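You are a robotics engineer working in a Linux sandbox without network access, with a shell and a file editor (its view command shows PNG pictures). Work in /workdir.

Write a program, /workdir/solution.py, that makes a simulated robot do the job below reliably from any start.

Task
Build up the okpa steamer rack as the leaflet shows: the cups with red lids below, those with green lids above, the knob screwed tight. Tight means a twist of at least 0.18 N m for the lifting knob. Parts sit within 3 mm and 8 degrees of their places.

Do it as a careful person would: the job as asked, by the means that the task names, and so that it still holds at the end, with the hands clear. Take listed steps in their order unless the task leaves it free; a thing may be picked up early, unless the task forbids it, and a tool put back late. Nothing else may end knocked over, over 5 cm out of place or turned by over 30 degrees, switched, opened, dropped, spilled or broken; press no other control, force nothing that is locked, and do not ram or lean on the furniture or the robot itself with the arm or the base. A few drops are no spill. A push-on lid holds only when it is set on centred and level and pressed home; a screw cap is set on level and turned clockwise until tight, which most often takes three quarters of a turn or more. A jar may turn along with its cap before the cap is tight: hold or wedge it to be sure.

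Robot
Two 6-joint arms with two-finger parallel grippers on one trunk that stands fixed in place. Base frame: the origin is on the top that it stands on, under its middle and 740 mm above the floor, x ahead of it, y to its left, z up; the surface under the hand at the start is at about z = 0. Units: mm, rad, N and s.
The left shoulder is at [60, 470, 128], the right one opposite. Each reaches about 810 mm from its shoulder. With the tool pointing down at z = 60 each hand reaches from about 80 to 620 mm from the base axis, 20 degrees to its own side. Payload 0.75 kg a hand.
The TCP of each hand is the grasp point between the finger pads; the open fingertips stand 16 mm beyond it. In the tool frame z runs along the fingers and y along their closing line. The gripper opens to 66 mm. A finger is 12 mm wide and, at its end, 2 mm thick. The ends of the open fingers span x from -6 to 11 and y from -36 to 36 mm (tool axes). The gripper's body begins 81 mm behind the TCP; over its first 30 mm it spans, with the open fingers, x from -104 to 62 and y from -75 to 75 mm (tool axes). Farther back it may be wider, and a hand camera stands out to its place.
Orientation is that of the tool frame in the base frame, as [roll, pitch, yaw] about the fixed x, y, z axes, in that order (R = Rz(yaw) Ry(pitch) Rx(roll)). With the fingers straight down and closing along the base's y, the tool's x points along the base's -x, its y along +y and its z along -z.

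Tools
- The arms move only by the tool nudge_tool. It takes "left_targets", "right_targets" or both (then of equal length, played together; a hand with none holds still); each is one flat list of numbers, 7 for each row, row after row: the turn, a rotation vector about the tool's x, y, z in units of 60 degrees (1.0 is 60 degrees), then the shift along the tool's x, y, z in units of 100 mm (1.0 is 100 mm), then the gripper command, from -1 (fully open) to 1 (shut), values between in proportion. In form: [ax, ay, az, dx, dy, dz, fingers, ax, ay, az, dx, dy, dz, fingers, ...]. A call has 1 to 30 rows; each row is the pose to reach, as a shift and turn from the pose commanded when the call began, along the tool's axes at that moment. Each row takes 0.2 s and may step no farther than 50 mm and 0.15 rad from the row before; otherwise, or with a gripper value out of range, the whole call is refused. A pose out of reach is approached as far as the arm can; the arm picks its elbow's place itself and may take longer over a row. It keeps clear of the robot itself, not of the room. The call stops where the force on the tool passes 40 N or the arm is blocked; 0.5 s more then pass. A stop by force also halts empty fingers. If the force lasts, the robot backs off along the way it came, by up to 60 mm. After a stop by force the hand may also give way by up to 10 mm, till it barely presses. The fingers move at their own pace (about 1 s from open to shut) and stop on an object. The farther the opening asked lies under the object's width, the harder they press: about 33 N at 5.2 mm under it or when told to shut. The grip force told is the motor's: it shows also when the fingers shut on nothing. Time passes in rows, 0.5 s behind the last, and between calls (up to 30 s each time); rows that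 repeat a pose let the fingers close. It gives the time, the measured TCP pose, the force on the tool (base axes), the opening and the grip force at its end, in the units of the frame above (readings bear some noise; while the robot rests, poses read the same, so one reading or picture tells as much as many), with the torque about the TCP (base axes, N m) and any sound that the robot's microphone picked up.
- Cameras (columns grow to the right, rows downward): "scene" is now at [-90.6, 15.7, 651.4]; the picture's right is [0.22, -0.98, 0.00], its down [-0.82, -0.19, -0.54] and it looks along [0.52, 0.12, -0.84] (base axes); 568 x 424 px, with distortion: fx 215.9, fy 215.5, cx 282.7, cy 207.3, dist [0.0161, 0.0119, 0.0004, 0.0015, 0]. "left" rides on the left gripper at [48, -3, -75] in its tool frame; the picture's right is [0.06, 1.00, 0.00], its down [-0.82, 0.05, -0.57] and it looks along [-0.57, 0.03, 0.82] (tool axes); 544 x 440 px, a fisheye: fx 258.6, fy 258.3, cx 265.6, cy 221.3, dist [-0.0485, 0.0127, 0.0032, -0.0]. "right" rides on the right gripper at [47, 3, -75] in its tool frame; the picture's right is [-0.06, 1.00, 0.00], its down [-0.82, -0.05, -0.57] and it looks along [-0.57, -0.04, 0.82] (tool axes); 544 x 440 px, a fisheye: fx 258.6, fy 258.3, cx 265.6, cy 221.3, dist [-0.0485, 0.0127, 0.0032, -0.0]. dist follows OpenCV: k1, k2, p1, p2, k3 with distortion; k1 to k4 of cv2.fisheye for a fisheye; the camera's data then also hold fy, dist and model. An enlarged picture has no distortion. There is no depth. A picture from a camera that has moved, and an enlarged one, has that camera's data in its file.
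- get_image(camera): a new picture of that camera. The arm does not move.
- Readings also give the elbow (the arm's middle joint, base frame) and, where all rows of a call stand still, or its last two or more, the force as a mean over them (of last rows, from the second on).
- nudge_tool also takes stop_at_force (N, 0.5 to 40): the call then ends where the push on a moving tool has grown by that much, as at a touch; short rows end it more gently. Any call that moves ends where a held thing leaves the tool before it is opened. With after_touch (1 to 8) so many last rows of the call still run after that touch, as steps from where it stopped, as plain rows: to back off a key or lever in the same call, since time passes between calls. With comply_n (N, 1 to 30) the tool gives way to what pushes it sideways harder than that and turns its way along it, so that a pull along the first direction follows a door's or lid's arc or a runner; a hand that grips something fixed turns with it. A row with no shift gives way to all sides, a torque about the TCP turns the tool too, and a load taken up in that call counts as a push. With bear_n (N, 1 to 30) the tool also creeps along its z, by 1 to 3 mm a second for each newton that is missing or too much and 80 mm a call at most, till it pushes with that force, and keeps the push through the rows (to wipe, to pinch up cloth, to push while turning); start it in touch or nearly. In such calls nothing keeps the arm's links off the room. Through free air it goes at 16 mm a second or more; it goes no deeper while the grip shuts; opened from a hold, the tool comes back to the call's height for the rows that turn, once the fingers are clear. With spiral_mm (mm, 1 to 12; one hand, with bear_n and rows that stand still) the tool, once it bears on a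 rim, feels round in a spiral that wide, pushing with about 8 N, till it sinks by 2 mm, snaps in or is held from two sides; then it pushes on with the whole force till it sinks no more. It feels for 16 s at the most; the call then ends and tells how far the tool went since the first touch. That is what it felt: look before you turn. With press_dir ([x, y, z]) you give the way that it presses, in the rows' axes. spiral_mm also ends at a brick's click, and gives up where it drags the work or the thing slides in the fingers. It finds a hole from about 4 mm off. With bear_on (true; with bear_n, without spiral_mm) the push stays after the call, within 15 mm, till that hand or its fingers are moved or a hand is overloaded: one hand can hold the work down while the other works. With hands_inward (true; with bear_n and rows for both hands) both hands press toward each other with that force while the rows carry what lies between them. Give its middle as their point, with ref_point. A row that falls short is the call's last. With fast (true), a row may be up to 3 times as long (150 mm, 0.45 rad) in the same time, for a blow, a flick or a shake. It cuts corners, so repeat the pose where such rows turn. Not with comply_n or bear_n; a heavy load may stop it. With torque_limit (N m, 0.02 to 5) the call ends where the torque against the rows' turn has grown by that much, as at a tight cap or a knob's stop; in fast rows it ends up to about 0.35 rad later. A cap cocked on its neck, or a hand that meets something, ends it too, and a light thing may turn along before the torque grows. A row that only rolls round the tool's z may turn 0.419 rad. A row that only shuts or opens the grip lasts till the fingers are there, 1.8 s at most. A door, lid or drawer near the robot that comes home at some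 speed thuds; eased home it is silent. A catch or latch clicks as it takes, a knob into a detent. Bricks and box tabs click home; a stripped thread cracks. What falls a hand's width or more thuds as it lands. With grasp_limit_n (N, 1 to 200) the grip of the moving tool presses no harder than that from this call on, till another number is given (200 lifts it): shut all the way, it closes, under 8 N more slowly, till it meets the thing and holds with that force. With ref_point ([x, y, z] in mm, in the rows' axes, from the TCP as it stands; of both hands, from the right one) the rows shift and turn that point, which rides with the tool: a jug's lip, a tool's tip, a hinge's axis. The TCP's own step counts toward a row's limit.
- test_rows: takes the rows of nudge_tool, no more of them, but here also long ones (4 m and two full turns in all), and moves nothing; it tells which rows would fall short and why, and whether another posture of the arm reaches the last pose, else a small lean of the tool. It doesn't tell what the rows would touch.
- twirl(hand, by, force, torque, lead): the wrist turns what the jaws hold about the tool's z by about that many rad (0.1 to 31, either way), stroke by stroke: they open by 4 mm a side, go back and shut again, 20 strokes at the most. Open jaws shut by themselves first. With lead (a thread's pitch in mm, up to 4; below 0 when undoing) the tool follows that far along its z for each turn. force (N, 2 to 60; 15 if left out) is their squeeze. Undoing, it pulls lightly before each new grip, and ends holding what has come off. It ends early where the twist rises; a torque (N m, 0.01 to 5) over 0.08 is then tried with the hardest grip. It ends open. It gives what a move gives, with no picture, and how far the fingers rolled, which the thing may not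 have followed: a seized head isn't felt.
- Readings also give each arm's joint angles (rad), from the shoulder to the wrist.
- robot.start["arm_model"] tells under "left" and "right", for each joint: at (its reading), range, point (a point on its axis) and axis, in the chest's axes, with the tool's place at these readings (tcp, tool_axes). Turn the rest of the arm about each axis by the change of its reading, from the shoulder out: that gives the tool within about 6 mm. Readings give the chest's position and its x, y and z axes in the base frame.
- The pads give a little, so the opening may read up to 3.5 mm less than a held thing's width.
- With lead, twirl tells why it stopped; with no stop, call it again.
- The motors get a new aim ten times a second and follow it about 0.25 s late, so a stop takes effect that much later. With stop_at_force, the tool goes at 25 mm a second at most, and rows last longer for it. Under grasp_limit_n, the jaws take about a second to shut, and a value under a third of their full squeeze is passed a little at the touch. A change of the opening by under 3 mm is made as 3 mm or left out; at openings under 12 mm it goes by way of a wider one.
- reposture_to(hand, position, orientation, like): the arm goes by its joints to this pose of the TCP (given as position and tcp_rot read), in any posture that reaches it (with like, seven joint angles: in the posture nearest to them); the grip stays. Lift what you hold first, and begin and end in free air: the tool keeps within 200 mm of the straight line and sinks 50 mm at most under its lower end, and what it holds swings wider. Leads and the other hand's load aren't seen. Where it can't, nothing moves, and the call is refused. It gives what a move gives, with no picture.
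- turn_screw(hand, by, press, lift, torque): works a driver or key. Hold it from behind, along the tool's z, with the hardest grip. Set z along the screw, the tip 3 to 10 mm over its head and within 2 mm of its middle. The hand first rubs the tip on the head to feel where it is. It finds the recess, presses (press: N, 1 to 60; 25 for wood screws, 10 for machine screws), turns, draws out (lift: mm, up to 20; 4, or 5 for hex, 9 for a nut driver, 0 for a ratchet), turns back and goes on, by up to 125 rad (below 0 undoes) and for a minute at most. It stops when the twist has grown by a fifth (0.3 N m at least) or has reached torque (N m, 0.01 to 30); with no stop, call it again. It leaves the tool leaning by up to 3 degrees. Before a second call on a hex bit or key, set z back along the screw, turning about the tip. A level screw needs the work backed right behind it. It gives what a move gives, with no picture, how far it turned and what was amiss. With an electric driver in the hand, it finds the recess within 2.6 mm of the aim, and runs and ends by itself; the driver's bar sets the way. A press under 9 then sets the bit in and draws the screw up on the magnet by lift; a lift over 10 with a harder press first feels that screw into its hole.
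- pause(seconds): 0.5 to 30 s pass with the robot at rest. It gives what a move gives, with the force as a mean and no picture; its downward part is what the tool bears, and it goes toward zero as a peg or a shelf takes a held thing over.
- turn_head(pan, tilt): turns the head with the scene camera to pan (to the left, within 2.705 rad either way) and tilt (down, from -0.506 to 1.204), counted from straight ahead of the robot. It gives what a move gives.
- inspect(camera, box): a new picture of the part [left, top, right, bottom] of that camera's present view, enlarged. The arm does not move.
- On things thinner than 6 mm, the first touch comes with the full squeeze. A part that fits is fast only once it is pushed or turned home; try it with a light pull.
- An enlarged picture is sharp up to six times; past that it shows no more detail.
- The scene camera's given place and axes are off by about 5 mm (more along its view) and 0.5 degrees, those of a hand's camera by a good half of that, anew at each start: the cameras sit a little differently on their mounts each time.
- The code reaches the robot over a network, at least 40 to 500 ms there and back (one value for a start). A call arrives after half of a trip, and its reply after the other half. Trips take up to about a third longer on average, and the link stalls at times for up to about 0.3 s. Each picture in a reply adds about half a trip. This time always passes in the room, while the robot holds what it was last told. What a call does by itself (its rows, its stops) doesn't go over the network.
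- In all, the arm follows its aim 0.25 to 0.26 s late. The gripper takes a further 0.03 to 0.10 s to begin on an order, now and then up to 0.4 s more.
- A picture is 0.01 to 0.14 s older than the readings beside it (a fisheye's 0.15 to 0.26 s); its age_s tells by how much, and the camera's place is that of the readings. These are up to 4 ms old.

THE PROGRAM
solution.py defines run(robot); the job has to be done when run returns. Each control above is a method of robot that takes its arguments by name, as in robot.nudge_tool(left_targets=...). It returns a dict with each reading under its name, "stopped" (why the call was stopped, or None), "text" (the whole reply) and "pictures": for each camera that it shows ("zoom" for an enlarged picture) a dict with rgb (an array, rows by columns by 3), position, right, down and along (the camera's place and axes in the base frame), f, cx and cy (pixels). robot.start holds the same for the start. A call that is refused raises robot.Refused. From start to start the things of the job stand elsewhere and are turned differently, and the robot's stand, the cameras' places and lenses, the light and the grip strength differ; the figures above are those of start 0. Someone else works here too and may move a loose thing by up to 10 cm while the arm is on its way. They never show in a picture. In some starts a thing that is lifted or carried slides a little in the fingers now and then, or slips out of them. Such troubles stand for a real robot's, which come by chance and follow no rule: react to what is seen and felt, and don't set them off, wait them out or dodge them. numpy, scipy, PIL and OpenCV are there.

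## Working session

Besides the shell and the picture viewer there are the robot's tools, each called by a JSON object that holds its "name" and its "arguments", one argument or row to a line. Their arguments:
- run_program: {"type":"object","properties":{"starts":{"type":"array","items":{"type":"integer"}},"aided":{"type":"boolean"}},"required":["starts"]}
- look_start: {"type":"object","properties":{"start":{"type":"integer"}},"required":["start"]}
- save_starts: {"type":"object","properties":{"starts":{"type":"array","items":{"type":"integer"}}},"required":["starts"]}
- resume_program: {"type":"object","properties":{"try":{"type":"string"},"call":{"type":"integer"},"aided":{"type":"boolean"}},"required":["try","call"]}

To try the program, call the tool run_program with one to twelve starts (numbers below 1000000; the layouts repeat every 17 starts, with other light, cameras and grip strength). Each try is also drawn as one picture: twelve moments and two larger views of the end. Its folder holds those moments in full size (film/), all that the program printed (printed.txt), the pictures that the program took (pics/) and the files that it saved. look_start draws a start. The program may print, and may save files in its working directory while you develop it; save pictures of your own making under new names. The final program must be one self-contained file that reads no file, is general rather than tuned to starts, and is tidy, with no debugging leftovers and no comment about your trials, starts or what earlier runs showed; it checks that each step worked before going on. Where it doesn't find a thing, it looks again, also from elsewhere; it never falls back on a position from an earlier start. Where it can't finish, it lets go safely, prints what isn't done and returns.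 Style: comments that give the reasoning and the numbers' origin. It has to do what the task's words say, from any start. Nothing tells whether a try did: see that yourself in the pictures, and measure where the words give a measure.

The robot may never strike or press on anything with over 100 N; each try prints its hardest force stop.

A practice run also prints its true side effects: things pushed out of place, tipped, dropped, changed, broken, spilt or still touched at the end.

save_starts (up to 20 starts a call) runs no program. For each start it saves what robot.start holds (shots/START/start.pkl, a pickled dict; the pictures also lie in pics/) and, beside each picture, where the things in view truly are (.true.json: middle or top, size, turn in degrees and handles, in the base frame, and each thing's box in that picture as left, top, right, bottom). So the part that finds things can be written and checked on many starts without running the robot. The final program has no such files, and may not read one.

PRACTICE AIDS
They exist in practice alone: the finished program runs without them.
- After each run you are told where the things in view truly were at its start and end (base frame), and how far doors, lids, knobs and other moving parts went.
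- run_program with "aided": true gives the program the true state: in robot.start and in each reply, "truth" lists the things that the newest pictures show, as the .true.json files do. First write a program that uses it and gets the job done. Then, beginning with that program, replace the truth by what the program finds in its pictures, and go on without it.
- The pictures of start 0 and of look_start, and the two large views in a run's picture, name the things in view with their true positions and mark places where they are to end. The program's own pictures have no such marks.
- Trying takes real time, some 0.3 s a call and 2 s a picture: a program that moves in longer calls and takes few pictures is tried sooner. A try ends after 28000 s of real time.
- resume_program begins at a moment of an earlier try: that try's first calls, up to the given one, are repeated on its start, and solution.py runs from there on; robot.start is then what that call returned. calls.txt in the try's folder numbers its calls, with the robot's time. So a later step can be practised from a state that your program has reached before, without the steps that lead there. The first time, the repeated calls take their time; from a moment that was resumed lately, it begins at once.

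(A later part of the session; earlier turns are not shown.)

View /workdir/runs/045_start182/film.png

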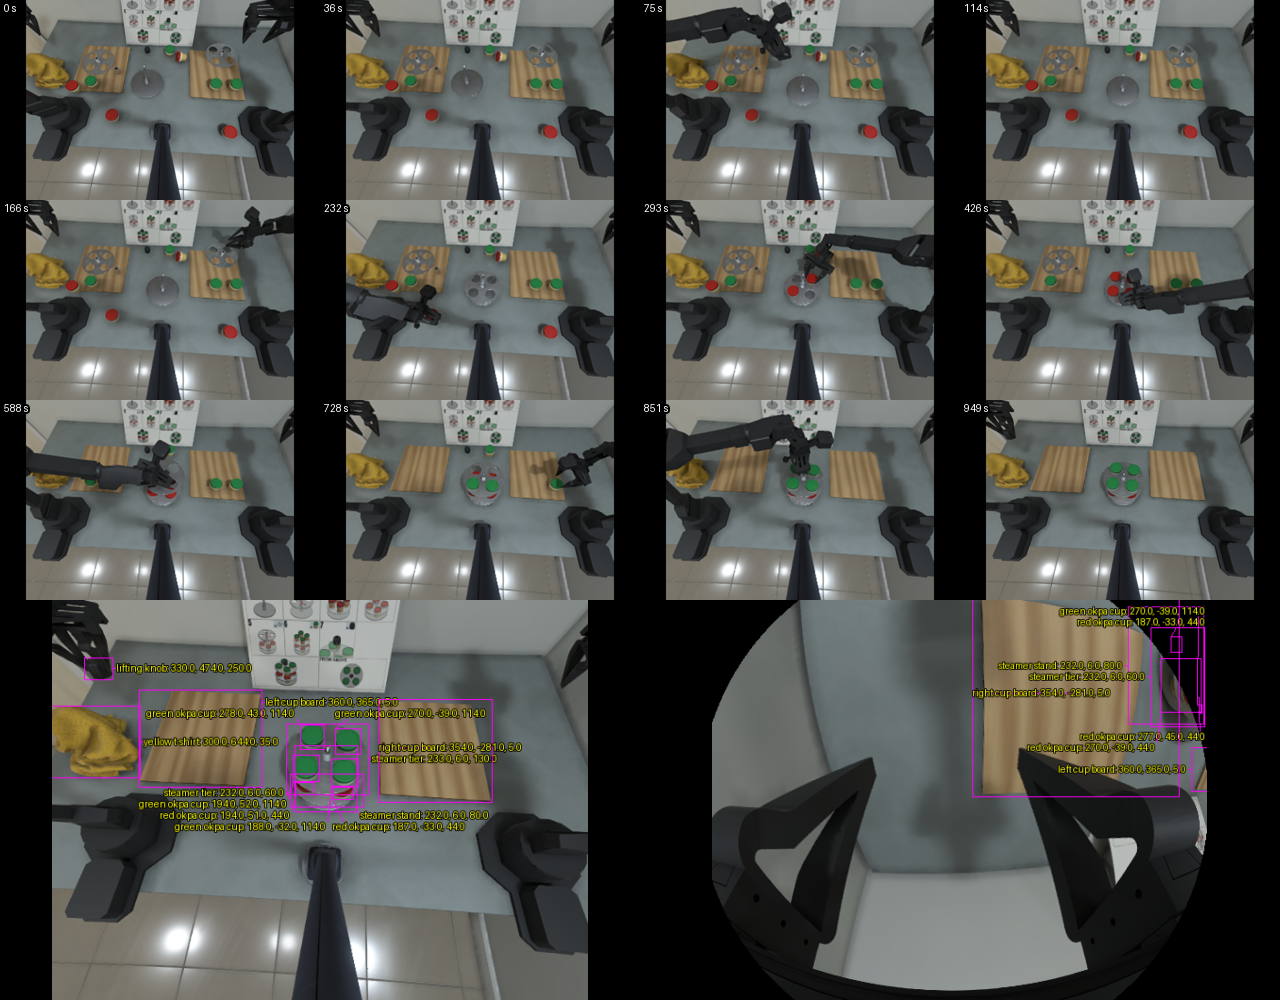

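```bash
cd /workdir && cat src/g_job.py
```

```text
# --------------------------------------------------------------------- job

# Postures for Arm.posture. Parked, a hand hides none of the table from the scene camera.
# The lookouts pass over all the parts, and move every joint well, so that its zero can be told from the others'.
PARK = (0, 270, 260, 0, 0)
LOOKOUTS = [(10, 300, 230, 0, 0), (5, 380, 190, 10, 80), (30, 330, 220, -10, -90), (55, 420, 240, 15, -100),
            (60, 450, 230, 35, 0), (62, 440, 235, 0, 110), (80, 280, 210, -5, 50), (20, 350, 190, 30, 0),
            (45, 480, 240, 20, 0)]
PITCH = 1.0     # of the stud's thread
STROKE = 4.6    # leaves the wrist, which turns 6.1 in all, room for the last twist
SNUG = .12      # the twist that shows the knob to be down; it runs down its thread with less than 0.1
TWIST = .35     # well over the 0.18 asked, as friction blurs the reading; and under the 0.5 that the rack stands unheld


def parked(arm, q):
    return abs(q - arm.posture(*PARK)).max() < .1


class Job:
    def __init__(self, robot):
        self.robot, self.room = robot, Room(robot)
        self.tight = False

    def travel(self, arm, q):
        """Takes an arm through the air to q, with the other one parked. A tight way goes by its own parking place."""
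        if not parked(arm, q):
            for other in self.room.arms:
                if other is not arm:
                    self.park(other)
            if len(arm.sightings) >= 5 and self.room.levelled:
                self.room.check_rack()
        arm.rise()
        spare, way = way_to(self.room, arm, q)
        if spare < 0 and not parked(arm, q):
            self.park(arm)
            spare, way = way_to(self.room, arm, q)
        if spare < -10:
            raise Trouble(f'there is no free way for the {arm.name} arm')
        arm.hover = None
        arm.follow(way, rest=3)
        if abs(arm.q - q).max() > 1.2 * DEG:    # more than friction explains: the commanded pose is not as reckoned
            arm.resume()
            arm.follow([q])
        arm.hover = arm.tool(q)

    def park(self, arm):
        if not parked(arm, arm.q):
            self.travel(arm, arm.posture(*PARK))

    def tour(self, arm, wanted):
        """Looks round with a hand's camera, till the arm is calibrated and no wanted part is missing."""
        room = self.room
        for lookout in LOOKOUTS:
            calibrated = len(arm.sightings) >= 7
            if calibrated and not set(wanted) & set(room.missing()):
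                break
            if way_to(room, arm, arm.posture(*lookout))[0] < 0:
                continue
            self.travel(arm, arm.posture(*lookout))
            view = room.hand_view(arm)
            if not calibrated:
                covariance = locate(view, wide(room.things))
                if covariance is None:
                    continue
                arm.learn(view.pose, covariance)
            room.search(plan_view([view]), [view])
        if not parked(arm, arm.q):
            self.park(arm)
            room.survey()       # the tour took a while

    def look_over(self):
        """Finds out how things stand: at the start, and after anything went wrong."""
        room = self.room
        for arm in sorted(room.arms, key=lambda arm: -abs(arm.q - arm.posture(*PARK)).max()):
            arm.note(self.robot.pause(seconds=1))       # fingers that lost their part have shut by now
            if arm.load and arm.width < width_in(arm.load, arm.grip) - 6:
                room.things.remove(arm.load)
                arm.load = None
            if not arm.load and arm.opening == 0:
                arm.jaws(min(arm.width + 20, OPEN))
            self.park(arm)
            arm.command = None      # nothing is taken on trust, not even this
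        room.doubtful = []
        room.survey()
        for arm in room.arms:
            if not room.rack:
                self.tour(arm, ['stand'])
        if not room.rack:
            room.settle_for('stand')
        if not room.levelled:
            room.set_level()
        for arm in room.arms:
            if not any(arm.load for arm in room.arms):
                self.tour(arm, [room.next_kind()] if len(room.rack) > 1 else PARTS)
            if len(arm.sightings) < 5:
                raise Trouble(f'the {arm.name} hand has not seen enough to be calibrated')

    def take(self, move):
        room, arm, thing, hold = self.room, move.arm, move.thing, HOLDS[move.thing.kind]
        thing.pose = thing.origin = move.start
        arm.opening = hold.opening
        self.travel(arm, arm.joints(backed(thing.pose @ move.grip, rise_for(room, thing.pose))))
        for height, doubt in ((32, 3), (0, .7)):
            drift = room.look(arm, thing, doubt)
            if thing.support < room.enough():
                room.things.remove(thing)
                room.gone.append(thing.middle)
                arm.rise()
                view = room.hand_view(arm)      # it may have gone where the rack hides it from the scene camera
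                room.search(plan_view([view]), [view])
                raise Trouble(f'the {thing.kind} is no longer where it was')
            goal = backed(drift @ thing.pose @ move.grip, height)
            arm.follow(arm.line(goal, 12))
        arm.trim(goal, 1.5)
        arm.jaws(0, hold.force)
        if abs(arm.width - width_in(thing, move.grip)) > 4:
            raise Trouble(f'the fingers closed to {arm.width:.0f} mm on the {thing.kind}')
        arm.load, arm.grip = thing, move.grip
        arm.rise()
        room.look(arm, thing, 2)

    def sight(self, arm):
        """Measures the load against the rack; returns the pose of what is to hold it."""
        room = self.room
        room.look(arm, arm.load, rack=True)
        if not room.rack_shows() or arm.load.support < room.enough() - .15:     # the fingers shade it
            raise Trouble(f'the rack or the {arm.load.kind} over it is not where it was')
        return room.carrier().pose

    def thread(self, arm, seat, narrows, through):
        """Gets the load over the stud, by dips. It must be truest at the height narrows, and get below through."""
        def height():
            return (inv(self.room.rack[0].pose) @ arm.load.pose)[2, 3]

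        entry = lifted(seat, narrows - seat[2, 3])
        entered = arm.joints(self.sight(arm) @ entry @ arm.grip)
        arm.follow(arm.arc(arm.dipped(entered, narrows - STUD_TOP - 21), stride=5))     # 21 mm over the stud
        arm.dip(7)      # this takes up the shoulder's play, which shakes the other joints loose
        for _ in range(3):
            if arm.trim(self.sight(arm) @ entry @ arm.grip, .8):
                break
        # Where it catches, it is slid about under the dip's light push: 8 mm press with some 12 N.
        for x, y, turn in ((0, 0, 0), (0, 0, 0), (1.5, 0, 3), (-1.5, 0, -3), (0, 1.5, 3), (0, -1.5, -3)):
            aim = pose((x, y, 0), (0, 0, turn * DEG)) @ entry @ arm.grip
            while height() > through:
                arm.trim(self.room.rack[0].pose @ aim, .8)
                if arm.dip(8) < 2.5:
                    break
            if height() <= through:
                return
            self.sight(arm)
        raise Trouble(f'the {arm.load.kind} does not go onto the rod')

    def lower(self, arm, goal):
        """Lowers the load till it rests."""
        for _ in range(3):
            arm.follow(arm.line(lifted(goal, -2) @ arm.grip, 6))
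            if (arm.load.pose - goal)[2, 3] < 1.5:
                break

    def square_up(self, arm):
        """A tier has 3 degrees of play either way, which is 3 mm at its cups. The cup in the fingers turns it true."""
        for _ in range(3):
            tier = self.sight(arm)
            askew = wrap(heading(inv(self.room.rack[0].pose) @ tier), np.pi / 2)
            if abs(askew) < .7 * DEG:
                break
            arm.trim(pose(askew * np.cross((arm.load.pose - tier)[:3, 3], Z)) @ arm.tool(), .5)

    def let_go(self, arm, goal):
        thing, arm.load = arm.load, None
        thing.pose = goal
        arm.jaws(HOLDS[thing.kind].opening)
        arm.rise()

    def put_in(self, arm, goal):
        """Puts the load into its place in the rack."""
        room, thing, carrier = self.room, arm.load, self.room.carrier()
        seat = inv(carrier.pose) @ goal
        self.travel(arm, arm.joints(lifted(goal, rise_for(room, goal)) @ arm.grip))
        if thing.kind == 'knob':
            self.thread(arm, seat, STUD_TOP, THREAD_TOP + 4)
        elif on_rod(room, goal):
            self.thread(arm, seat, ROD_TOP, SQUARE_TOP - 3)
        else:
            arm.follow(arm.line(self.sight(arm) @ lifted(seat, CUP_SHOULDER + 12) @ arm.grip, 12))
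            arm.trim(self.sight(arm) @ lifted(seat, CUP_SHOULDER + 12) @ arm.grip, 2)
        if carrier.kind == 'tier':
            # A cup is not pressed down, or the opening fingers would land on the tier and drag it round.
            self.lower(arm, carrier.pose @ lifted(seat, 3))
            self.square_up(arm)
        else:
            self.lower(arm, carrier.pose @ seat)
        self.let_go(arm, carrier.pose @ seat)
        room.look(arm, thing, 1, rack=True)
        if not room.accept(thing):
            raise Trouble(f'the {thing.kind} does not sit in its place')

    def put_down(self, arm, goals=()):
        """Sets the load down outside the rack: at one of the goals, or else wherever it can."""
        room, thing = self.room, arm.load
        goal = plan_put(room, arm, goals)
        if goal is None:
            goal = plan_put(room, arm, [thing.origin, *rests(room, thing, any_way=True)])
        if goal is None:
            raise Trouble(f'there is no place to set the {thing.kind} down')
        self.travel(arm, arm.joints(backed(goal @ arm.grip, rise_for(room, goal))))
        room.look(arm, thing)
        self.lower(arm, goal)
        self.let_go(arm, goal)
        room.look(arm, thing, 2)
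        if thing.support < room.enough():
            raise Trouble(f'the {thing.kind} did not stay where it was set down')

    def add_part(self):
        """Moves one part: into the rack if it can."""
        room = self.room
        arm, goals = next((arm for arm in room.arms if arm.load), None), ()
        if arm is None:
            if not room.loose_parts(room.next_kind()):
                room.settle_for(room.next_kind())
            move = plan_next(room, room.setbacks)
            self.take(move)
            arm, goals = move.arm, move.goals
        elif room.setbacks % 2 == 0:        # a second failure with this grip: the part is better taken anew
            return self.put_down(arm)
        goal = plan_put(room, arm, room.places()) if arm.load.kind == room.next_kind() else None
        if goal is None:
            self.put_down(arm, goals)
        else:
            self.put_in(arm, goal)

    def straddle(self, arm):
        """Sets the open fingers round the knob, along its axis. They lean only as far as the reach demands."""
        room = self.room

        def tool(height, lean):
            at = place(room.rack[-1].pose, (ROD_TOP + 24 + height - room.rack[-1].seat[2, 3]) * Z)[0]
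            x, y, _ = at - arm.foot[:3, 3]
            return pose(at, np.arctan2(y, x) * Z) @ about(Y, -lean * DEG) @ DOWN

        leans = [lean for lean in range(0, 12, 2) if stretch(arm, arm.joints(tool(0, lean))) < REACH]
        if not leans:
            raise Trouble('the knob is too far off to be turned')
        arm.opening = HOLDS['knob'].opening
        self.travel(arm, arm.joints(tool(45, leans[0] + 10)))
        for height in (18, 0):
            drift = room.look(arm, rack=True)
            if not room.rack_shows():
                raise Trouble('the rack is not where it was')
            goal = drift @ tool(height, leans[0] + height / 4.5)
            arm.follow(arm.line(goal, 6))
        arm.trim(goal, 1)

    def stroke(self, arm, angle):
        """Grips the knob anew and turns it, clockwise if angle is positive. Tells whether it met resistance."""
        knob = self.room.rack[-1]
        arm.jaws(48)
        arm.roll(-angle / 2 - arm.q[5])
        arm.jaws(0, 15 if angle > 0 else 200)
        before = arm.q[5]
        resists = arm.roll(angle, .2, torque_limit=SNUG if angle > 0 else 2 * TWIST)
        knob.seat[2, 3] = np.clip(knob.seat[2, 3] - PITCH * (arm.q[5] - before) / (2 * np.pi), ROD_TOP, THREAD_TOP)
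        return resists

    def knob_is_down(self, arm):
        room, knob = self.room, self.room.rack[-1]
        room.look(arm, rack=True)
        knob.seat[2, 3] = (inv(room.rack[0].pose) @ knob.pose)[2, 3]
        return room.rack_shows() and knob.seat[2, 3] < ROD_TOP + 1.5

    def tighten(self):
        """Runs the knob down its six turns, sees that it bears on the hub, and only then twists it hard."""
        room = self.room
        arm = min(room.arms, key=lambda arm: norm((room.rack[0].pose - arm.foot)[:2, 3]))
        self.straddle(arm)
        if not any(self.stroke(arm, STROKE) and self.knob_is_down(arm) for _ in range(12)):
            for _ in range(int((THREAD_TOP - room.rack[-1].seat[2, 3]) / PITCH * 2 * np.pi / STROKE) + 1):
                self.stroke(arm, -STROKE)       # it may have started askew; undone, it settles on the stud anew
            raise Trouble('the knob does not run down')
        arm.jaws(0)
        twisted = arm.roll(.7, .03, torque_limit=TWIST - .03 * min(room.setbacks, 4))
        arm.jaws(48)
        arm.roll(-arm.q[5])
        if not twisted:
            raise Trouble('the knob, the rack or the grip gave way before the twist was reached')
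        self.tight = True

    def work(self):
        unsure = True
        for _ in range(60):     # 13 steps, and a good allowance for detours and second tries
            try:
                if unsure:
                    self.look_over()
                    unsure = False
                if self.room.next_kind():
                    self.add_part()
                elif not self.tight:
                    self.tighten()
                else:
                    for arm in self.room.arms:
                        self.park(arm)
                    return self.room.check_rack()
            except (Trouble, self.robot.Refused) as trouble:
                print(f'Looking again: {trouble}.')
                unsure = True
                self.room.setbacks += 1
                if self.room.setbacks > 8:
                    return

    def leave(self):
        """Lets go safely and takes the hands clear."""
        for arm in self.room.arms:
            try:
                if arm.load:
                    self.put_down(arm)
                self.park(arm)
            except (Trouble, self.robot.Refused) as trouble:
                print(f'The {arm.name} hand could not be cleared: {trouble}.')


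def run(robot):
    job = Job(robot)
    job.work()
    job.leave()
    left = job.room.lacking() + ['tightening the knob'] * (not job.tight)
    print('Not done: ' + ', '.join(left) + '.' if left else 'The rack is built and its knob is tight.')
```

```bash
cd /workdir && cat src/e_room.py
```

```text
# -------------------------------------------------------------------- room

PARTS = {'tier': 2, 'stand': 1, 'red cup': 4, 'green cup': 4, 'knob': 1, 'sleeve': 1}      # the easiest to find first
ORDER = ['tier'] + ['red cup'] * 4 + ['sleeve', 'tier'] + ['green cup'] * 4 + ['knob']      # as on the leaflet
FOUND = .85     # the support that a new find needs: other edges in the room reach 0.8 by chance


def wide(things):
    """The parts whose size in a picture tells how far off they are: all but the knob and the sleeve."""
    return [thing for thing in things if thing.shape.radius > 20]


def loose(thing, spread, rise=None):
    """The freedom of a part that lies about, in mm and degrees. The knob's ribbed outline doesn't tell its lean."""
    return alone(thing, spread, (.5 if thing.kind == 'knob' else spread) * DEG, rise, spread * DEG)


def distant(thing):
    """The freedom of a part that is seen from afar: a small one keeps its height."""
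    return loose(thing, 4, None if wide([thing]) else .7)


def gripped(thing, tool, spread):
    """The freedom of a part in the fingers: it slides along the pads and swings between them."""
    swing, tight = .5 if thing.kind == 'knob' else 1.5 * spread, min(spread, 1)
    return Freedom([thing], tool, [spread, tight, spread, tight * DEG, swing * DEG, tight * DEG])


class Room:
    """Where the parts are, by the cameras. rack lists the stand and what is built on it so far."""

    def __init__(self, robot):
        self.robot = robot
        self.arms = [Arm(robot, name) for name in ('left', 'right')]
        self.scene = robot.start['pictures']['scene']
        self.level = np.eye(4)      # from the scene camera's reported frame to the world
        self.levelled = False
        self.things, self.rack = [], []
        self.doubtful = []          # finds that fit too poorly to be counted
        self.gone = []              # places where a hand did not find its part
        self.plan = None            # the latest plan view
        self.setbacks = 0           # since the rack last grew

    def enough(self):
        """The support that shows a part to be where it is expected; one that has gone leaves under 0.5.

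        Shade or glare may keep it low however often it is measured, so less is asked after each setback.
        """
        return max(.7 - .04 * self.setbacks, .54)

    def fixtures(self):
        return FIXTURES + [piece for arm in self.arms for piece in arm.footing()]

    def missing(self):
        return [kind for kind, count in PARTS.items() if sum(t.kind == kind for t in self.things) < count]

    def lacking(self):
        """The parts that are not in the rack, in their order."""
        kinds = list(ORDER)
        for thing in self.rack[1:]:
            kinds.remove(thing.kind)
        return kinds

    def next_kind(self):
        """What goes in next, or None. Once the upper tier is on, there is no way to the lower one's holes."""
        kinds = self.lacking()
        return next((kind for kind in kinds if kind != 'red cup' or 'tier' in kinds), None)

    def loose_parts(self, kind=None):
        held = [arm.load for arm in self.arms]
        return [thing for thing in self.things if thing not in self.rack + held and kind in (None, thing.kind)]

    def top_plate(self):
        return [thing for thing in self.rack if thing.kind in ('stand', 'tier')][-1]

    def carrier(self):
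        """What will hold the next part."""
        return self.top_plate() if 'cup' in self.next_kind() else self.rack[0]

    def places(self):
        """The free places in the rack for the next part."""
        if self.next_kind() == 'knob':
            return [self.rack[0].pose @ pose(THREAD_TOP * Z)]
        if self.next_kind() in ('tier', 'sleeve'):
            height = COLLAR + sum(thing.shape.height for thing in self.rack if thing.kind in ('tier', 'sleeve'))
            return [self.rack[0].pose @ pose(height * Z)]
        holes = [self.top_plate().pose @ pose((x, y, PLATE - CUP_SHOULDER)) for x, y, _ in HOLES]
        return [hole for hole in holes if all(norm((thing.pose - hole)[:3, 3]) > 20 for thing in self.rack)]

    def accept(self, thing):
        """Counts a part to the rack if it was seen in one of the free places. Tells whether it was."""
        for goal in self.places() if thing.kind == self.next_kind() else ():
            off = inv(goal) @ thing.pose
            # A part that isn't home rests at least 5 mm higher, or leans.
            if thing.support > self.enough() and norm(off[:2, 3]) < 4 and abs(off[2, 3]) < 3 and tilt(off) < 6 * DEG:
                thing.pose = goal @ about(Z, heading(off))      # the parts fit closer than the cameras measure
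                thing.carrier = self.carrier()
                thing.seat = inv(thing.carrier.pose) @ thing.pose
                self.rack.append(thing)
                self.rack.sort(key=lambda part: part.kind == 'knob')        # it stays last, if a cup is put back
                self.setbacks, self.doubtful = 0, []
                return True
        return False

    def free_spots(self):
        """Places on the bare table, the roomiest first. The boards' wood is told from its grey by red minus blue."""
        r, g, b = np.moveaxis(cv2.blur(self.plan.rgb, (5, 5)), -1, 0)
        rows, columns = np.mgrid[:r.shape[0], :r.shape[1]]
        ground = np.dstack([TABLE[1, 0] - GRAIN * rows, TABLE[1, 1] - GRAIN * columns, 0 * rows + 20])
        bare = (r - b < .1 * (r + g + b)) & (ground[..., 0] > 30) & (abs(ground[..., 1]) < 400)
        for fixture in self.fixtures():
            bare &= fixture.distance(ground) > 0
        for thing in self.things:
            footprint = norm((thing.skin - thing.middle)[:, :2], axis=1).max()
            bare &= norm((ground - thing.middle)[..., :2], axis=-1) > footprint
        for arm in self.arms:       # the hand needs more room by an arm's foot than a part does
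            bare &= norm((ground - arm.foot[:3, 3])[..., :2], axis=-1) > 150
        return peaks(self.plan, depth_in(bare), 45, 50)

    def zoom(self, points):
        """An enlarged view of these points from the scene camera; 96 pixels give its sharpest enlargement."""
        uv = View(self.scene, self.level @ camera_pose(self.scene)).pixels(points)
        whole = np.array(self.scene['rgb'].shape[1::-1])
        size = np.clip(np.ptp(uv, axis=0) + 12, (96, 72), whole)
        corner = np.clip((uv.min(0) + uv.max(0) - size) / 2, 0, whole - size)
        box = np.r_[corner, corner + size].astype(int).tolist()
        picture = self.robot.inspect(camera='scene', box=box)['pictures']['zoom']
        blockers = [piece for arm in self.arms for piece in arm.blockers()]
        return View(picture, self.level @ camera_pose(picture), blockers)

    def hand_view(self, arm):
        picture = self.robot.get_image(camera=arm.name)['pictures'][arm.name]
        return View(picture, arm.eye(arm.q), arm.blockers())

    def together(self, *added):
        """The rack's freedoms: it slides on the table, its top plate turns, its cups have some play, its knob sinks.

        First it is set level and true again, so that the errors of many fits don't add up.
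        """
        stand, top = self.rack[0].pose, self.top_plate()
        flat = pose((*stand[:2, 3], 0), heading(stand) * Z)
        for thing in (*self.rack, *added):
            thing.pose = flat @ inv(stand) @ thing.pose
        for thing in self.rack[1:]:
            if thing is top:
                thing.seat = pose(thing.seat[:3, 3], heading(inv(flat) @ thing.pose) * Z)
            thing.pose = thing.carrier.pose @ thing.seat
        return [Freedom([*self.rack, *added], flat, [4, 4, .7, .15 * DEG, .15 * DEG, .4 * DEG]),
                Freedom([*self.rack[self.rack.index(top):], *added], flat, [0, 0, 0, 0, 0, 3 * DEG]),
                *(loose(thing, .5) for thing in self.rack if 'cup' in thing.kind),
                *(alone(thing, .5, .2 * DEG, rise=2) for thing in self.rack if thing.kind == 'knob')]

    def vacant(self, thing):
        """Whether a find lies where a part could: clear of the fixtures and the known parts, or in a tier's hole."""
        others = [other for other in self.things if other.kind != 'tier' or other not in self.rack]
        return all(other.distance(thing.middle)[0] > .3 * thing.shape.radius for other in others) \
            and all(fixture.distance(thing.middle)[0] > -15 for fixture in self.fixtures())

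    def search(self, plan, views=(), floor=BOARD / 2):
        """Adds the missing parts that show in a plan view. Each find must hold up in a closer picture, or in views."""
        def best(kind, spots, others=None):
            found = sorted((guess(plan, kind, floor, *spot, others) for spot in spots), key=lambda pair: -pair[0])
            return [thing for score, thing in found if score > .3 and self.vacant(thing)]

        for kind in self.missing():
            rough = best(kind, spots_for(plan, kind, floor))[:PARTS[kind] + 4]
            for thing in best(kind, [(thing.middle, 15, ways_to_lie(kind)) for thing in rough], self.things):
                self.confirm(thing, views)

    def search_rack(self, kind):
        """A missing part may have fallen onto the rack, and a cup may then lie askew in a free hole."""
        for hole in self.places() if 'cup' in kind else ():
            probes = [Thing(SHAPES[kind], at, kind) for at in hole @ perches(SHAPES[kind])]
            for probe in sorted(probes, key=lambda probe: -align(self.plan, probe, 8, self.things))[:3]:
                self.confirm(probe)
        self.search(self.plan, floor=self.top_plate().pose[2, 3] + PLATE)

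    def count(self, thing):
        self.things.append(thing)
        if thing.kind == 'stand':
            self.rack.append(thing)

    def confirm(self, thing, views=()):
        if thing.kind in self.missing() and self.vacant(thing):
            views = [*views, self.zoom(thing.skin)]
            # The edges of the square rod draw a fit astray, unless it starts with the stand turned about right.
            turns = np.arange(0, 90, 10) * DEG if thing.kind == 'stand' else [0]
            tries = [Thing(thing.shape, thing.pose @ about(Z, turn), thing.kind) for turn in turns]
            for probe, span in itertools.product(tries, (12, 4)):
                fit(views, [probe], [distant(probe)], self.things, span)
            thing = max(tries, key=lambda probe: probe.support)
            turn_over(views, thing, self.things)
            if thing.support > FOUND and thing.shown > .4:
                self.count(thing)
            elif thing.support > self.enough() - .1 and thing.shown > .3:
                self.doubtful.append(thing)

    def settle_for(self, kind):
        """For want of a clear find, counts the best doubtful one; the hand will look at it closely before it grips."""
        def promise(thing):
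            return thing.support - sum(norm(thing.middle - at) < 20 for at in self.gone) / 10

        finds = [thing for thing in self.doubtful if thing.kind == kind and self.vacant(thing)]
        if not finds:
            raise Trouble(f'no {kind} is to be seen')
        self.count(max(finds, key=promise))

    def turn_to_fit(self, group, views, period):
        """Turns a group about the axis of its first member to where it fits best."""
        starts = [thing.pose for thing in group]

        def turned(angle):
            for thing, start in zip(group, starts):
                thing.pose = starts[0] @ about(Z, angle) @ inv(starts[0]) @ start
            return sum(view.match(group, {*self.things, *group}) for view in views)

        turned(max(np.arange(0, period, 4 * DEG), key=turned))

    def rack_shows(self):
        """Whether the last fit saw the rack where it is thought to be."""
        shown = sum(thing.shown for thing in self.rack)
        return shown > .15 and sum(thing.support * thing.shown for thing in self.rack) > self.enough() * shown

    def strike_off(self, views):
        """Drops the cups that the last fit did not see, if the rack shows well without them. Tells whether it did."""
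        whole = self.rack
        # An empty hole gives a support of about 0.25.
        strays = [thing for thing in whole if 'cup' in thing.kind and thing.shown > .4 and thing.support < .45]
        if strays:
            self.rack = [thing for thing in whole if thing not in strays]
            fit(views, self.rack, self.together(), [thing for thing in self.things if thing not in strays], 5)
            if not self.rack_shows():
                self.rack = whole
        return self.rack is not whole

    def check_rack(self):
        """A glance at the rack before an arm sets out, as its rod is the one thing that stands high; and at the end."""
        views = [self.zoom(np.vstack([thing.skin for thing in self.rack]))]
        fit(views, self.rack, self.together(), self.things, 5)
        if self.strike_off(views):
            raise Trouble('a cup has left its place')
        if sum(thing.shown for thing in self.rack) > .5 and not self.rack_shows():
            raise Trouble('the rack has been moved')

    def follow_rack(self, plan):
        """Measures the rack. If it was moved, its top plate tells where to, and the rest how it is turned."""
        before = [thing.pose for thing in self.rack]
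        for moved_away in (False, True):
            if moved_away:
                top = self.top_plate()
                probe = Thing(top.shape, top.pose)
                for span in (130, 15):
                    align(plan, probe, span)
                shift = probe.pose @ inv(top.pose)
                for thing in self.rack:
                    thing.pose = shift @ thing.pose
            views = [self.zoom(np.vstack([thing.skin for thing in self.rack]))]
            fit(views, self.rack, self.together(), self.things, 12)
            if moved_away or len(self.rack) == 1:
                self.turn_to_fit(self.rack, views, 2 * np.pi)
            fit(views, self.rack, self.together(), self.things, 5)
            if self.strike_off(views) or self.rack_shows():
                return
        for thing, at in zip(self.rack, before):
            thing.pose = at
        raise Trouble('the rack does not show as it was built')

    def seek_in_place(self):
        """Counts the next part to the rack if it sits there after all: it may have slipped home, or shown poorly."""
        kind = self.next_kind()
        for goal in self.places() if kind else ():
            thing = Thing(SHAPES[kind], goal, kind)
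            known = [other for other in self.loose_parts(kind) if norm(other.middle - thing.middle) < 25]
            if known or kind in self.missing():
                things, others = [*self.rack, thing], [other for other in self.things if other not in known]
                views = [self.zoom(np.vstack([each.skin for each in things]))]
                for span in (12, 5):        # the rod or the hole leaves it no way to be off but upward
                    fit(views, things, [*self.together(thing), alone(thing, .5, DEG, 3, 3 * DEG)], others, span)
                if (known or thing.support > FOUND) and thing.shown > .3 and self.accept(thing):
                    self.things = others + [thing]
                    return

    def survey(self):
        """With the arms parked: checks the known parts and seeks the missing ones."""
        xs, ys = np.linspace(*TABLE[:, 0], 3), np.linspace(*TABLE[:, 1], 5)
        tiles = [self.zoom(np.array(list(itertools.product(xs[i:i + 2], ys[j:j + 2], [0]))))
                 for i in range(2) for j in range(4)]
        self.plan = plan_view(tiles)
        if self.levelled:
            self.seek_in_place()
            self.follow_rack(self.plan)
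        for thing in self.loose_parts():
            fit(tiles, [thing], [distant(thing)], self.things)
            if thing.support < self.enough() and thing.shown > .3:
                self.things.remove(thing)
        self.search(self.plan)
        if len(self.rack) > 1 and self.next_kind() in self.missing():
            self.search_rack(self.next_kind())

    def set_level(self):
        """Levels the world by the parts that stand flat, each on the table or on a board."""
        self.things = wide(self.things)     # the small ones are found anew, at their true height
        flat = [thing for thing in self.things if tilt(thing.pose) < 3 * DEG]
        foot = self.rack[0].pose[:3, 3]

        def change(x):
            return pose((*foot[:2], x[0]), (x[1], x[2], 0)) @ pose(-foot)

        def misfit(x):
            poses = change(x) @ np.array([thing.pose for thing in flat])
            leans = poses[:, :2, 2] * [[thing.shape.radius] for thing in flat] * 3     # wide parts tell it best
            return np.r_[x[0], wrap(poses[:, 2, 3], BOARD), leans.ravel()]

        self.level = change(least_squares(misfit, np.zeros(3), loss='soft_l1', x_scale=(1, .003, .003)).x)
        for thing in self.things:
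            thing.pose = self.level @ thing.pose
        for arm in self.arms:
            arm.sightings = []      # any so far were taken in the old frame
        self.levelled = True
        self.survey()

    def look(self, arm, part=None, doubt=.5, rack=False):
        """Measures a part, the rack or both, in a picture each of the arm's own camera and the scene's.

        The part is expected within doubt (mm and degrees) of where it was.
        Returns the change that takes a pose in the world to the arm's own reckoning of it.
        """
        hand, tool = self.hand_view(arm), arm.tool()
        parts = [part] if part else []
        held = [thing for thing in parts if thing is arm.load]
        things = self.rack * rack + parts
        views = [hand, self.zoom(np.vstack([thing.skin for thing in things]))]
        freedoms = [Freedom([hand, *held], pose(tool[:3, 3]), [2] * 3 + [.4 * DEG] * 3)]
        freedoms += self.together(*[thing for thing in parts if thing not in held]) if rack else []

        def own(spread):
            return [gripped(thing, tool, spread) if held else loose(thing, spread) for thing in parts]

        fit(views, things, freedoms + own(doubt), self.things, 16)
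        if part:
            axis = part.pose[:3, 2]
            if refit(views, part, own, self.things, [] if held or rack else on_floors(hand, part, self.things)):
                fit(views, things, freedoms + own(1), self.things, 5)
            turn_over(views, part, self.things)
            if held:
                arm.grip = inv(part.pose) @ tool
            if axis @ part.pose[:3, 2] < .5:
                raise Trouble(f'the {part.kind} is another way up than it seemed')
        return arm.eye(arm.q) @ inv(hand.pose)
```

```bash
cd /workdir && awk '$2>790' runs/045_start182/calls.txt | awk '{printf "%s:%s:%s ", $1,$2,substr($4,1,3)}'; echo; ls runs/045_start182/pics/*.png | sed 's/.*\///' | sort -n | awk -F_ '$1>590' | tr '\n' ' '; cat src/f_plan.py
```

```text
541:790.4:nud 542:792.8:nud 543:793.1:get 544:793.5:ins 545:799.8:nud 546:800.1:ins 547:804.6:nud 548:804.9:get 549:805.4:ins 550:808.0:nud 551:808.3:get 552:808.8:ins 553:811.1:nud 554:812.6:nud 555:815.0:nud 556:815.3:get 557:815.7:ins 558:816.4:ins 559:820.3:nud 560:820.6:get 561:821.0:ins 562:825.4:nud 563:827.2:nud 564:827.5:get 565:827.9:ins 566:832.0:pau 567:833.4:nud 568:837.8:nud 569:839.6:pau 570:839.9:ins 571:840.4:ins 572:840.8:ins 573:841.2:ins 574:841.7:ins 575:842.1:ins 576:842.6:ins 577:843.0:ins 578:844.0:ins 579:845.4:ins 580:846.9:rep 581:851.3:nud 582:851.7:get 583:852.1:ins 584:856.2:pau 585:860.6:nud 586:862.4:pau 587:862.8:ins 588:863.2:ins 589:863.7:ins 590:864.1:ins 591:864.5:ins 592:865.0:ins 593:865.4:ins 594:865.9:ins 595:866.8:ins 596:870.2:pau 597:872.0:pau 598:872.3:ins 599:872.7:ins 600:873.2:ins 601:873.6:ins 602:874.1:ins 603:874.5:ins 604:875.0:ins 605:875.4:ins 606:876.4:ins 607:877.7:ins 608:879.2:rep 609:883.7:nud 610:883.9:get 611:884.4:ins 612:887.8:pau 613:892.2:nud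 614:894.0:pau 615:894.3:ins 616:894.8:ins 617:895.2:ins 618:895.7:ins 619:896.1:ins 620:896.6:ins 621:897.0:ins 622:897.5:ins 623:898.5:ins 624:902.0:pau 625:903.8:pau 626:904.1:ins 627:904.6:ins 628:905.0:ins 629:905.5:ins 630:905.9:ins 631:906.4:ins 632:906.8:ins 633:907.3:ins 634:908.2:ins 635:909.5:ins 636:911.0:rep 637:915.4:nud 638:915.7:get 639:916.2:ins 640:919.5:pau 641:923.9:nud 642:925.7:pau 643:926.0:ins 644:926.4:ins 645:926.8:ins 646:927.3:ins 647:927.7:ins 648:928.1:ins 649:928.5:ins 650:929.0:ins 651:929.9:ins 652:933.2:pau 653:935.0:pau 654:935.3:ins 655:935.8:ins 656:936.2:ins 657:936.7:ins 658:937.1:ins 659:937.6:ins 660:938.0:ins 661:938.5:ins 662:939.4:ins 663:942.7:pau 664:944.5:pau 665:944.8:ins 666:945.2:ins 667:945.7:ins 668:946.1:ins 669:946.6:ins 670:947.0:ins 671:947.4:ins 672:947.8:ins 673:948.8:ins 
591_zoom.png 594_right.png 595_zoom.png 597_zoom.png 599_left.png 600_zoom.png 602_left.png 604_zoom.png 608_left.png 609_zoom.png 610_zoom.png 612_left.png 613_zoom.png 616_left.png 617_zoom.png 622_zoom.png 623_zoom.png 624_zoom.png 625_zoom.png 626_zoom.png 627_zoom.png 628_zoom.png 629_zoom.png 630_zoom.png 631_zoom.png 635_left.png 636_zoom.png 640_zoom.png 641_zoom.png 642_zoom.png 643_zoom.png 644_zoom.png 645_zoom.png 646_zoom.png 647_zoom.png 648_zoom.png 651_zoom.png 652_zoom.png 653_zoom.png 654_zoom.png 655_zoom.png 656_zoom.png 657_zoom.png 658_zoom.png 659_zoom.png 660_zoom.png 663_left.png 664_zoom.png 668_zoom.png 669_zoom.png 670_zoom.png 671_zoom.png 672_zoom.png 673_zoom.png 675_zoom.png 676_zoom.png 677_zoom.png 680_zoom.png 681_zoom.png 682_zoom.png 683_zoom.png 684_zoom.png 685_zoom.png 686_zoom.png 687_zoom.png 688_zoom.png 689_zoom.png 692_left.png 693_zoom.png 697_zoom.png 698_zoom.png 699_zoom.png 700_zoom.png 701_zoom.png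 702_zoom.png 703_zoom.png 704_zoom.png 705_zoom.png 708_zoom.png 709_zoom.png 710_zoom.png 711_zoom.png 712_zoom.png 713_zoom.png 714_zoom.png 715_zoom.png 716_zoom.png 720_zoom.png 721_zoom.png 722_zoom.png 723_zoom.png 724_zoom.png 725_zoom.png 726_zoom.png 727_zoom.png 728_zoom.png # ---------------------------------------------------------------- planning

# How a part is held: its seats, the width read there, the opening to come and go with, and the squeeze.
# A seat is a height on the part's axis, how far the TCP stays behind that, and the tool's leans against the axis
# in degrees; the best come first. The tier needs a lean, so that the rod passes the gripper's body.
# A lying part needs a steep one, so that it can be stood up; an upturned one is first laid on its side.
# The leans in SPARE only serve to get a fallen part out of a tight spot.
# Thin cups give in a grip, so they get about half of the full squeeze.
Hold = namedtuple('Hold', 'seats width opening force')
STEEP = (55, 65, 75, 90)
LEANS = (0, 15, -15, 30, -30, 45, -45, *STEEP)
SPARE = (180, 155, -155, 110, -105, -90, -75, -60)
CUP_HOLD = Hold([(49, 0, LEANS), (52, 0, LEANS), (47, 6, STEEP), (32, 10, (135, -123)), (36, 8, SPARE)], 55.5, OPEN, 18)
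HOLDS = {'tier': Hold([(22, 0, (40, 45, 35, 50, 55))], 23.1, 46, 200),
         'red cup': CUP_HOLD,
         'green cup': CUP_HOLD,
         'sleeve': Hold([(30, 0, LEANS), (22, 10, LEANS)], 25.3, 46, 200),
         'knob': Hold([(22, 0, LEANS), (18, 8, (*LEANS, 50)), (10, 8, (140, -130)), (12, 8, SPARE)], 34, 58, 200)}
Move = namedtuple('Move', 'cost arm thing start grip goals')
SPINS = np.arange(24) * 15 * DEG
EASY = 11               # a move that costs less has a good 5 mm of room, and no joint near its end
REACH = 590.0           # from shoulder to wrist, where 600 is the arm stretched out


def stretch(arm, q):
    return 2 * FOREARM * np.cos((q[..., 2] + arm.errors[2] - ELBOW_SET) / 2)


def clearance(pieces, obstacles, floor):
    """For pieces at many poses, the least distance to the floor and the obstacles, up to 30 mm.

    Only fingers and parts are placed to the millimetre; all else counts as 5 mm thicker.
    """
    least = np.full(len(pieces[0].pose), 30.0)
    for piece in pieces:
        skin = piece.shape.skin
        slack = 0 if piece.kind or piece.shape in FINGER else 5
        middle = place(piece.pose, skin.mean(0, keepdims=True))[:, 0]
        bound = norm(skin - skin.mean(0), axis=1).max() + slack
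        least = np.minimum(least, (piece.pose[:, 2, :3] @ skin.T).min(1) + piece.pose[:, 2, 3] - floor - slack)
        for obstacle in obstacles:
            near = (obstacle.distance(middle) - bound < least) & (least > 0)
            if near.any():
                points = place(inv(obstacle.pose) @ piece.pose[near], skin)
                least[near] = np.minimum(least[near], obstacle.shape.distance(points).min(1) - slack)
    return least


def grips_for(kind):
    """The tool's poses in a part's frame, by hold and by spin about the part's axis; and what each hold costs."""
    grips, costs = [], []
    for rank, (height, back, leans) in enumerate(HOLDS[kind].seats):
        grips += [pose(height * Z) @ about(Y, -lean * DEG) @ DOWN @ pose(-back * Z) for lean in leans]
        costs += [2 * rank + .3 * i + 2 * (lean > 60) for i, lean in enumerate(leans)]
    if kind == 'knob':      # lying, it can also be taken by its ends, which lets the fingers lean across its axis
        grips += [pose(SHAPES[kind].height / 2 * Z, side * np.pi / 2 * X) @ pose(-6 * Z) for side in (1, -1)]
        costs += [6, 6]
    return about(Z, SPINS) @ np.array(grips)[:, None], np.array(costs)


def width_in(thing, grip):
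    """The opening to expect on a part in this grip; the pads give by about 1 mm."""
    return thing.shape.height - 1 if abs(grip[2, 1]) > .7 else HOLDS[thing.kind].width


def off_rod(room, at):
    return norm((at - room.rack[0].pose)[:2, 3])


def on_rod(room, at):
    return off_rod(room, at) < 20


def rise_for(room, at):
    """How far a part goes straight up from that pose, or down to it: clear of the stud if it is on the rod."""
    return room.rack[0].pose[2, 3] + STUD_TOP + 22 - at[2, 3] if on_rod(room, at) else LIFT


def hand_costs(room, arm, thing, at, grips, least=3, extra=()):
    """What each grip costs with the part at that pose, the straight way up from it included; and its readings."""
    tools = at @ grips
    lowest = 6 * (20 < off_rod(room, at) < 65)      # by a cup's hole, the fingertips may come down on the plate
    q = arm.joints(np.array([backed(tools, height) for height in np.linspace(lowest, rise_for(room, at), 5)]))
    spare = np.minimum(q - JOINT_RANGE[0], JOINT_RANGE[1] - q).min((0, -1))
    far = stretch(arm, q).max(0)
    bend = q[..., 4].min(0)     # a straight wrist whirls round at the smallest correction
    slant = abs(tools[..., 2, 1])       # the fingers must close about level, to pass down either side of the part
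    fine = (spare > .2) & (far < REACH) & (bend > .25) & (slant < .55) & (tools[..., 2, 2] < -.3)
    fingers, body = np.full((2, *fine.shape), -np.inf)
    if fine.any():
        floor = min(place(at, thing.shape.skin)[:, 2].min(), BOARD)
        pieces = arm.pieces(q[:, fine].reshape(-1, 6), HOLDS[thing.kind].opening)
        others = [other for other in (*room.things, *room.fixtures(), *extra) if other is not thing]
        fingers[fine], body[fine] = (clearance(some, others, floor).reshape(5, -1).min(0)
                                     for some in (pieces[:4], pieces[4:]))
    cost = (30 * np.exp(-fingers / 2.3) + 12 * np.exp(-body / 6) + 4 * ramp(slant, .1, .55)
            + 3 * ramp(far, 535, REACH) + 2 * ramp(-bend, -.7, -.25) + ramp(-spare, -.6, -.2))
    return np.where(np.minimum(fingers, body) > least, cost, np.inf), np.nan_to_num(q[0])


def may_spin(room, thing, goal, angles):
    """By which angles a part may end up spun against its goal: any, but for a tier's square hole on the rod."""
    return (abs(wrap(angles, np.pi / 2)) < .01) | (thing.kind != 'tier' or not on_rod(room, goal))


def framings(thing, at):
    """Poses that are the same to a part as at. A round one is spun till its y is level, as the fingers must close."""
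    if thing.kind == 'tier':
        return [at]
    ends = [at, at @ pose(SLEEVE * Z, np.pi * X)] if thing.kind == 'sleeve' else [at]       # either end may be its top
    return [m @ about(Z, np.arctan2(-m[2, 1], -m[2, 0])) for m in ends if len(ends) == 1 or m[2, 2] > -.5]


def plan_moves(room, thing, start, goals, whim=0):
    """The ways to take a part from start to each of the goals, the best first. whim shuffles the choice of grips."""
    grips, hold_costs = grips_for(thing.kind)
    moves = []
    for arm, start in itertools.product(room.arms, framings(thing, start)):
        take, q_take = hand_costs(room, arm, thing, start, grips)
        take += hold_costs[:, None] + whim * np.random.default_rng(whim).random(take.shape)
        holds = np.flatnonzero(np.isfinite(take).any(1))
        allowed = functools.cache(lambda hold, spin: arm.may_reach(start @ grips[hold, spin]))
        for goal in goals if len(holds) else ():
            put, q_put = hand_costs(room, arm, thing, goal, grips[holds])
            swing = abs(q_put[:, :, None] - q_take[holds, None]).sum(-1)
            cost = put[:, :, None] + take[holds, None] + .3 * swing
            cost = np.where(may_spin(room, thing, goal, SPINS[:, None] - SPINS), cost, np.inf).min(1)
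            for i, spin in sorted(np.argwhere(np.isfinite(cost)), key=lambda index: cost[tuple(index)]):
                if allowed(holds[i], spin):
                    moves.append(Move(cost[i, spin], arm, thing, start, grips[holds[i], spin], [goal]))
                    break
    return sorted(moves, key=lambda move: move.cost)


def rests(room, thing, any_way=False):
    """Poses for setting a part down on the bare table: upright, or also upturned and lying in all directions."""
    lying = [(ways_to_lie(thing.kind)[-1][0], direction) for direction in SPINS[::3]]
    ways = [(0, 0), (np.pi, 0), *lying] if any_way else [(0, 0)]
    spots = room.free_spots()[:14] if thing.kind != 'tier' else []
    return [pose((*spot, 0)) @ resting(thing.shape, *way) for spot in spots for way in ways]


def costs_at(room, thing, at):
    """For each arm and hold, what it costs to take a part from that pose or to put it there: half of a move."""
    grips, hold_costs = grips_for(thing.kind)
    costs = [[hand_costs(room, arm, thing, m, grips)[0].min(1) + hold_costs / 2 for arm in room.arms]
             for m in framings(thing, at)]
    return np.min(costs, axis=0).ravel()


def plan_aside(room, thing, onward, limit, whim):
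    """A move of a part to the bare table, from where one or two more take it to one of the poses onward; or None.

    No move may cost more than limit. An upright part stays upright unless there is no other way.
    """
    here = costs_at(room, thing, thing.pose)
    there = np.min([costs_at(room, thing, at) for at in onward] or [np.inf], axis=0)
    if max(here.min(), there.min()) >= limit:
        return None
    for any_way in (False, True) if limit == np.inf or tilt(thing.pose) > .5 else (False,):
        stops = rests(room, thing, any_way)
        costs = np.array([*(costs_at(room, thing, at) for at in stops), here, there])
        steps = (costs[:, None] + costs).min(2)         # from each pose to each, by the best hold that suits both
        steps[steps >= limit] = np.inf
        total = steps[-2] + np.minimum(steps[-1], (steps + steps[-1]).min(1) + EASY)
        for i in sorted(np.flatnonzero(np.isfinite(total[:-2])), key=total.take):
            for move in plan_moves(room, thing, thing.pose, [stops[i]], whim):
                return move
    return None


def hemmed_in(room):
    """The parts beside the rack that would be much harder to take once the next tier and its cups are on."""
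    tier = room.places()[0]
    ghost = column(*tier[:2, 3], 0, tier[2, 3] + 25, SHAPES['tier'].radius)
    for thing in room.loose_parts():
        if thing.kind != 'tier' and ghost.distance(thing.middle)[0] < 110:
            grips, hold_costs = grips_for(thing.kind)
            now, later = (min((hand_costs(room, arm, thing, start, grips, extra=extra)[0] + hold_costs[:, None]).min()
                              for arm in room.arms for start in framings(thing, thing.pose)) for extra in ([], [ghost]))
            if later > now + 5:
                yield thing


def plan_next(room, whim):
    """The next move: a part straight to its place, or to where it is easier to take, or a part out of the way."""
    places, parts = room.places(), room.loose_parts(room.next_kind())
    direct = [move._replace(goals=places)
              for thing in parts for move in plan_moves(room, thing, thing.pose, places, whim)]
    neighbours = [other for other in room.loose_parts()
                  if any(other is not thing and other.distance(thing.skin).min() < 30 for thing in parts)]

    def aside(things, limit):
        return (plan_aside(room, thing, rests(room, thing)[:3], limit, whim) for thing in things)

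    def choices():
        if room.next_kind() == 'tier':
            yield from aside(hemmed_in(room), np.inf)
        for limit in (EASY + whim, np.inf):
            yield min((move for move in direct if move.cost < limit), key=lambda move: move.cost, default=None)
            yield from (plan_aside(room, thing, places, limit, whim) for thing in parts)
            yield from aside(neighbours, limit)
        yield from aside(parts, np.inf)

    for move in choices():
        if move:
            return move
    raise Trouble(f'no grip takes the {room.next_kind()} anywhere')


def plan_put(room, arm, goals):
    """The best end pose for the part that the arm holds, as it sits in the fingers now; or None."""
    options = []
    for goal in goals:
        cost, q = hand_costs(room, arm, arm.load, goal, about(Z, SPINS) @ arm.grip, least=.1)
        cost = np.where(may_spin(room, arm.load, goal, SPINS), cost + .3 * abs(q - arm.q).sum(1), np.inf)
        options.append((cost.min(), goal @ about(Z, SPINS[cost.argmin()])))
    cost, goal = min(options, key=lambda option: option[0], default=(np.inf, None))
    return goal if np.isfinite(cost) else None


def way_to(room, arm, q):
    """The room to spare on the best way from here to q, and its readings.

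    Where need be, it bulges up and in to clear the parts, or outward to keep the elbow off the wall.
    """
    obstacles = [thing for thing in room.things if thing is not arm.load] + room.fixtures()
    ways = []
    for lift, tuck in [(0, 0)] + list(itertools.product((4, 8, 13, 20, 30, -6, -12), (0, .8, 1.6))):
        bulge = lift * DEG * np.array([0, -1, tuck, 0, 0, 0])
        path = np.vstack([arm.q, arm.arc(q, bulge, stride=12)])
        pieces = arm.pieces(path, max(arm.width, arm.opening))
        if arm.load:
            pieces.append(Thing(arm.load.shape, arm.tool(path) @ inv(arm.grip), arm.load.kind))
        # The floor is at the cups' height: one may have been moved under the way unseen.
        free = clearance(pieces, obstacles, BOARD + 51)
        # The way needs 20 mm, except near an end that has less itself.
        steps = np.arange(len(path))
        spare = (free - np.minimum(np.minimum(free[0] + 2 * steps, max(free[-1], 3) + 2 * steps[::-1]) - 3, 20)).min()
        ways.append((spare, bulge))
        if spare >= 0:
            break
    spare, bulge = max(ways, key=lambda way: way[0])
    return spare, arm.arc(q, bulge)
```

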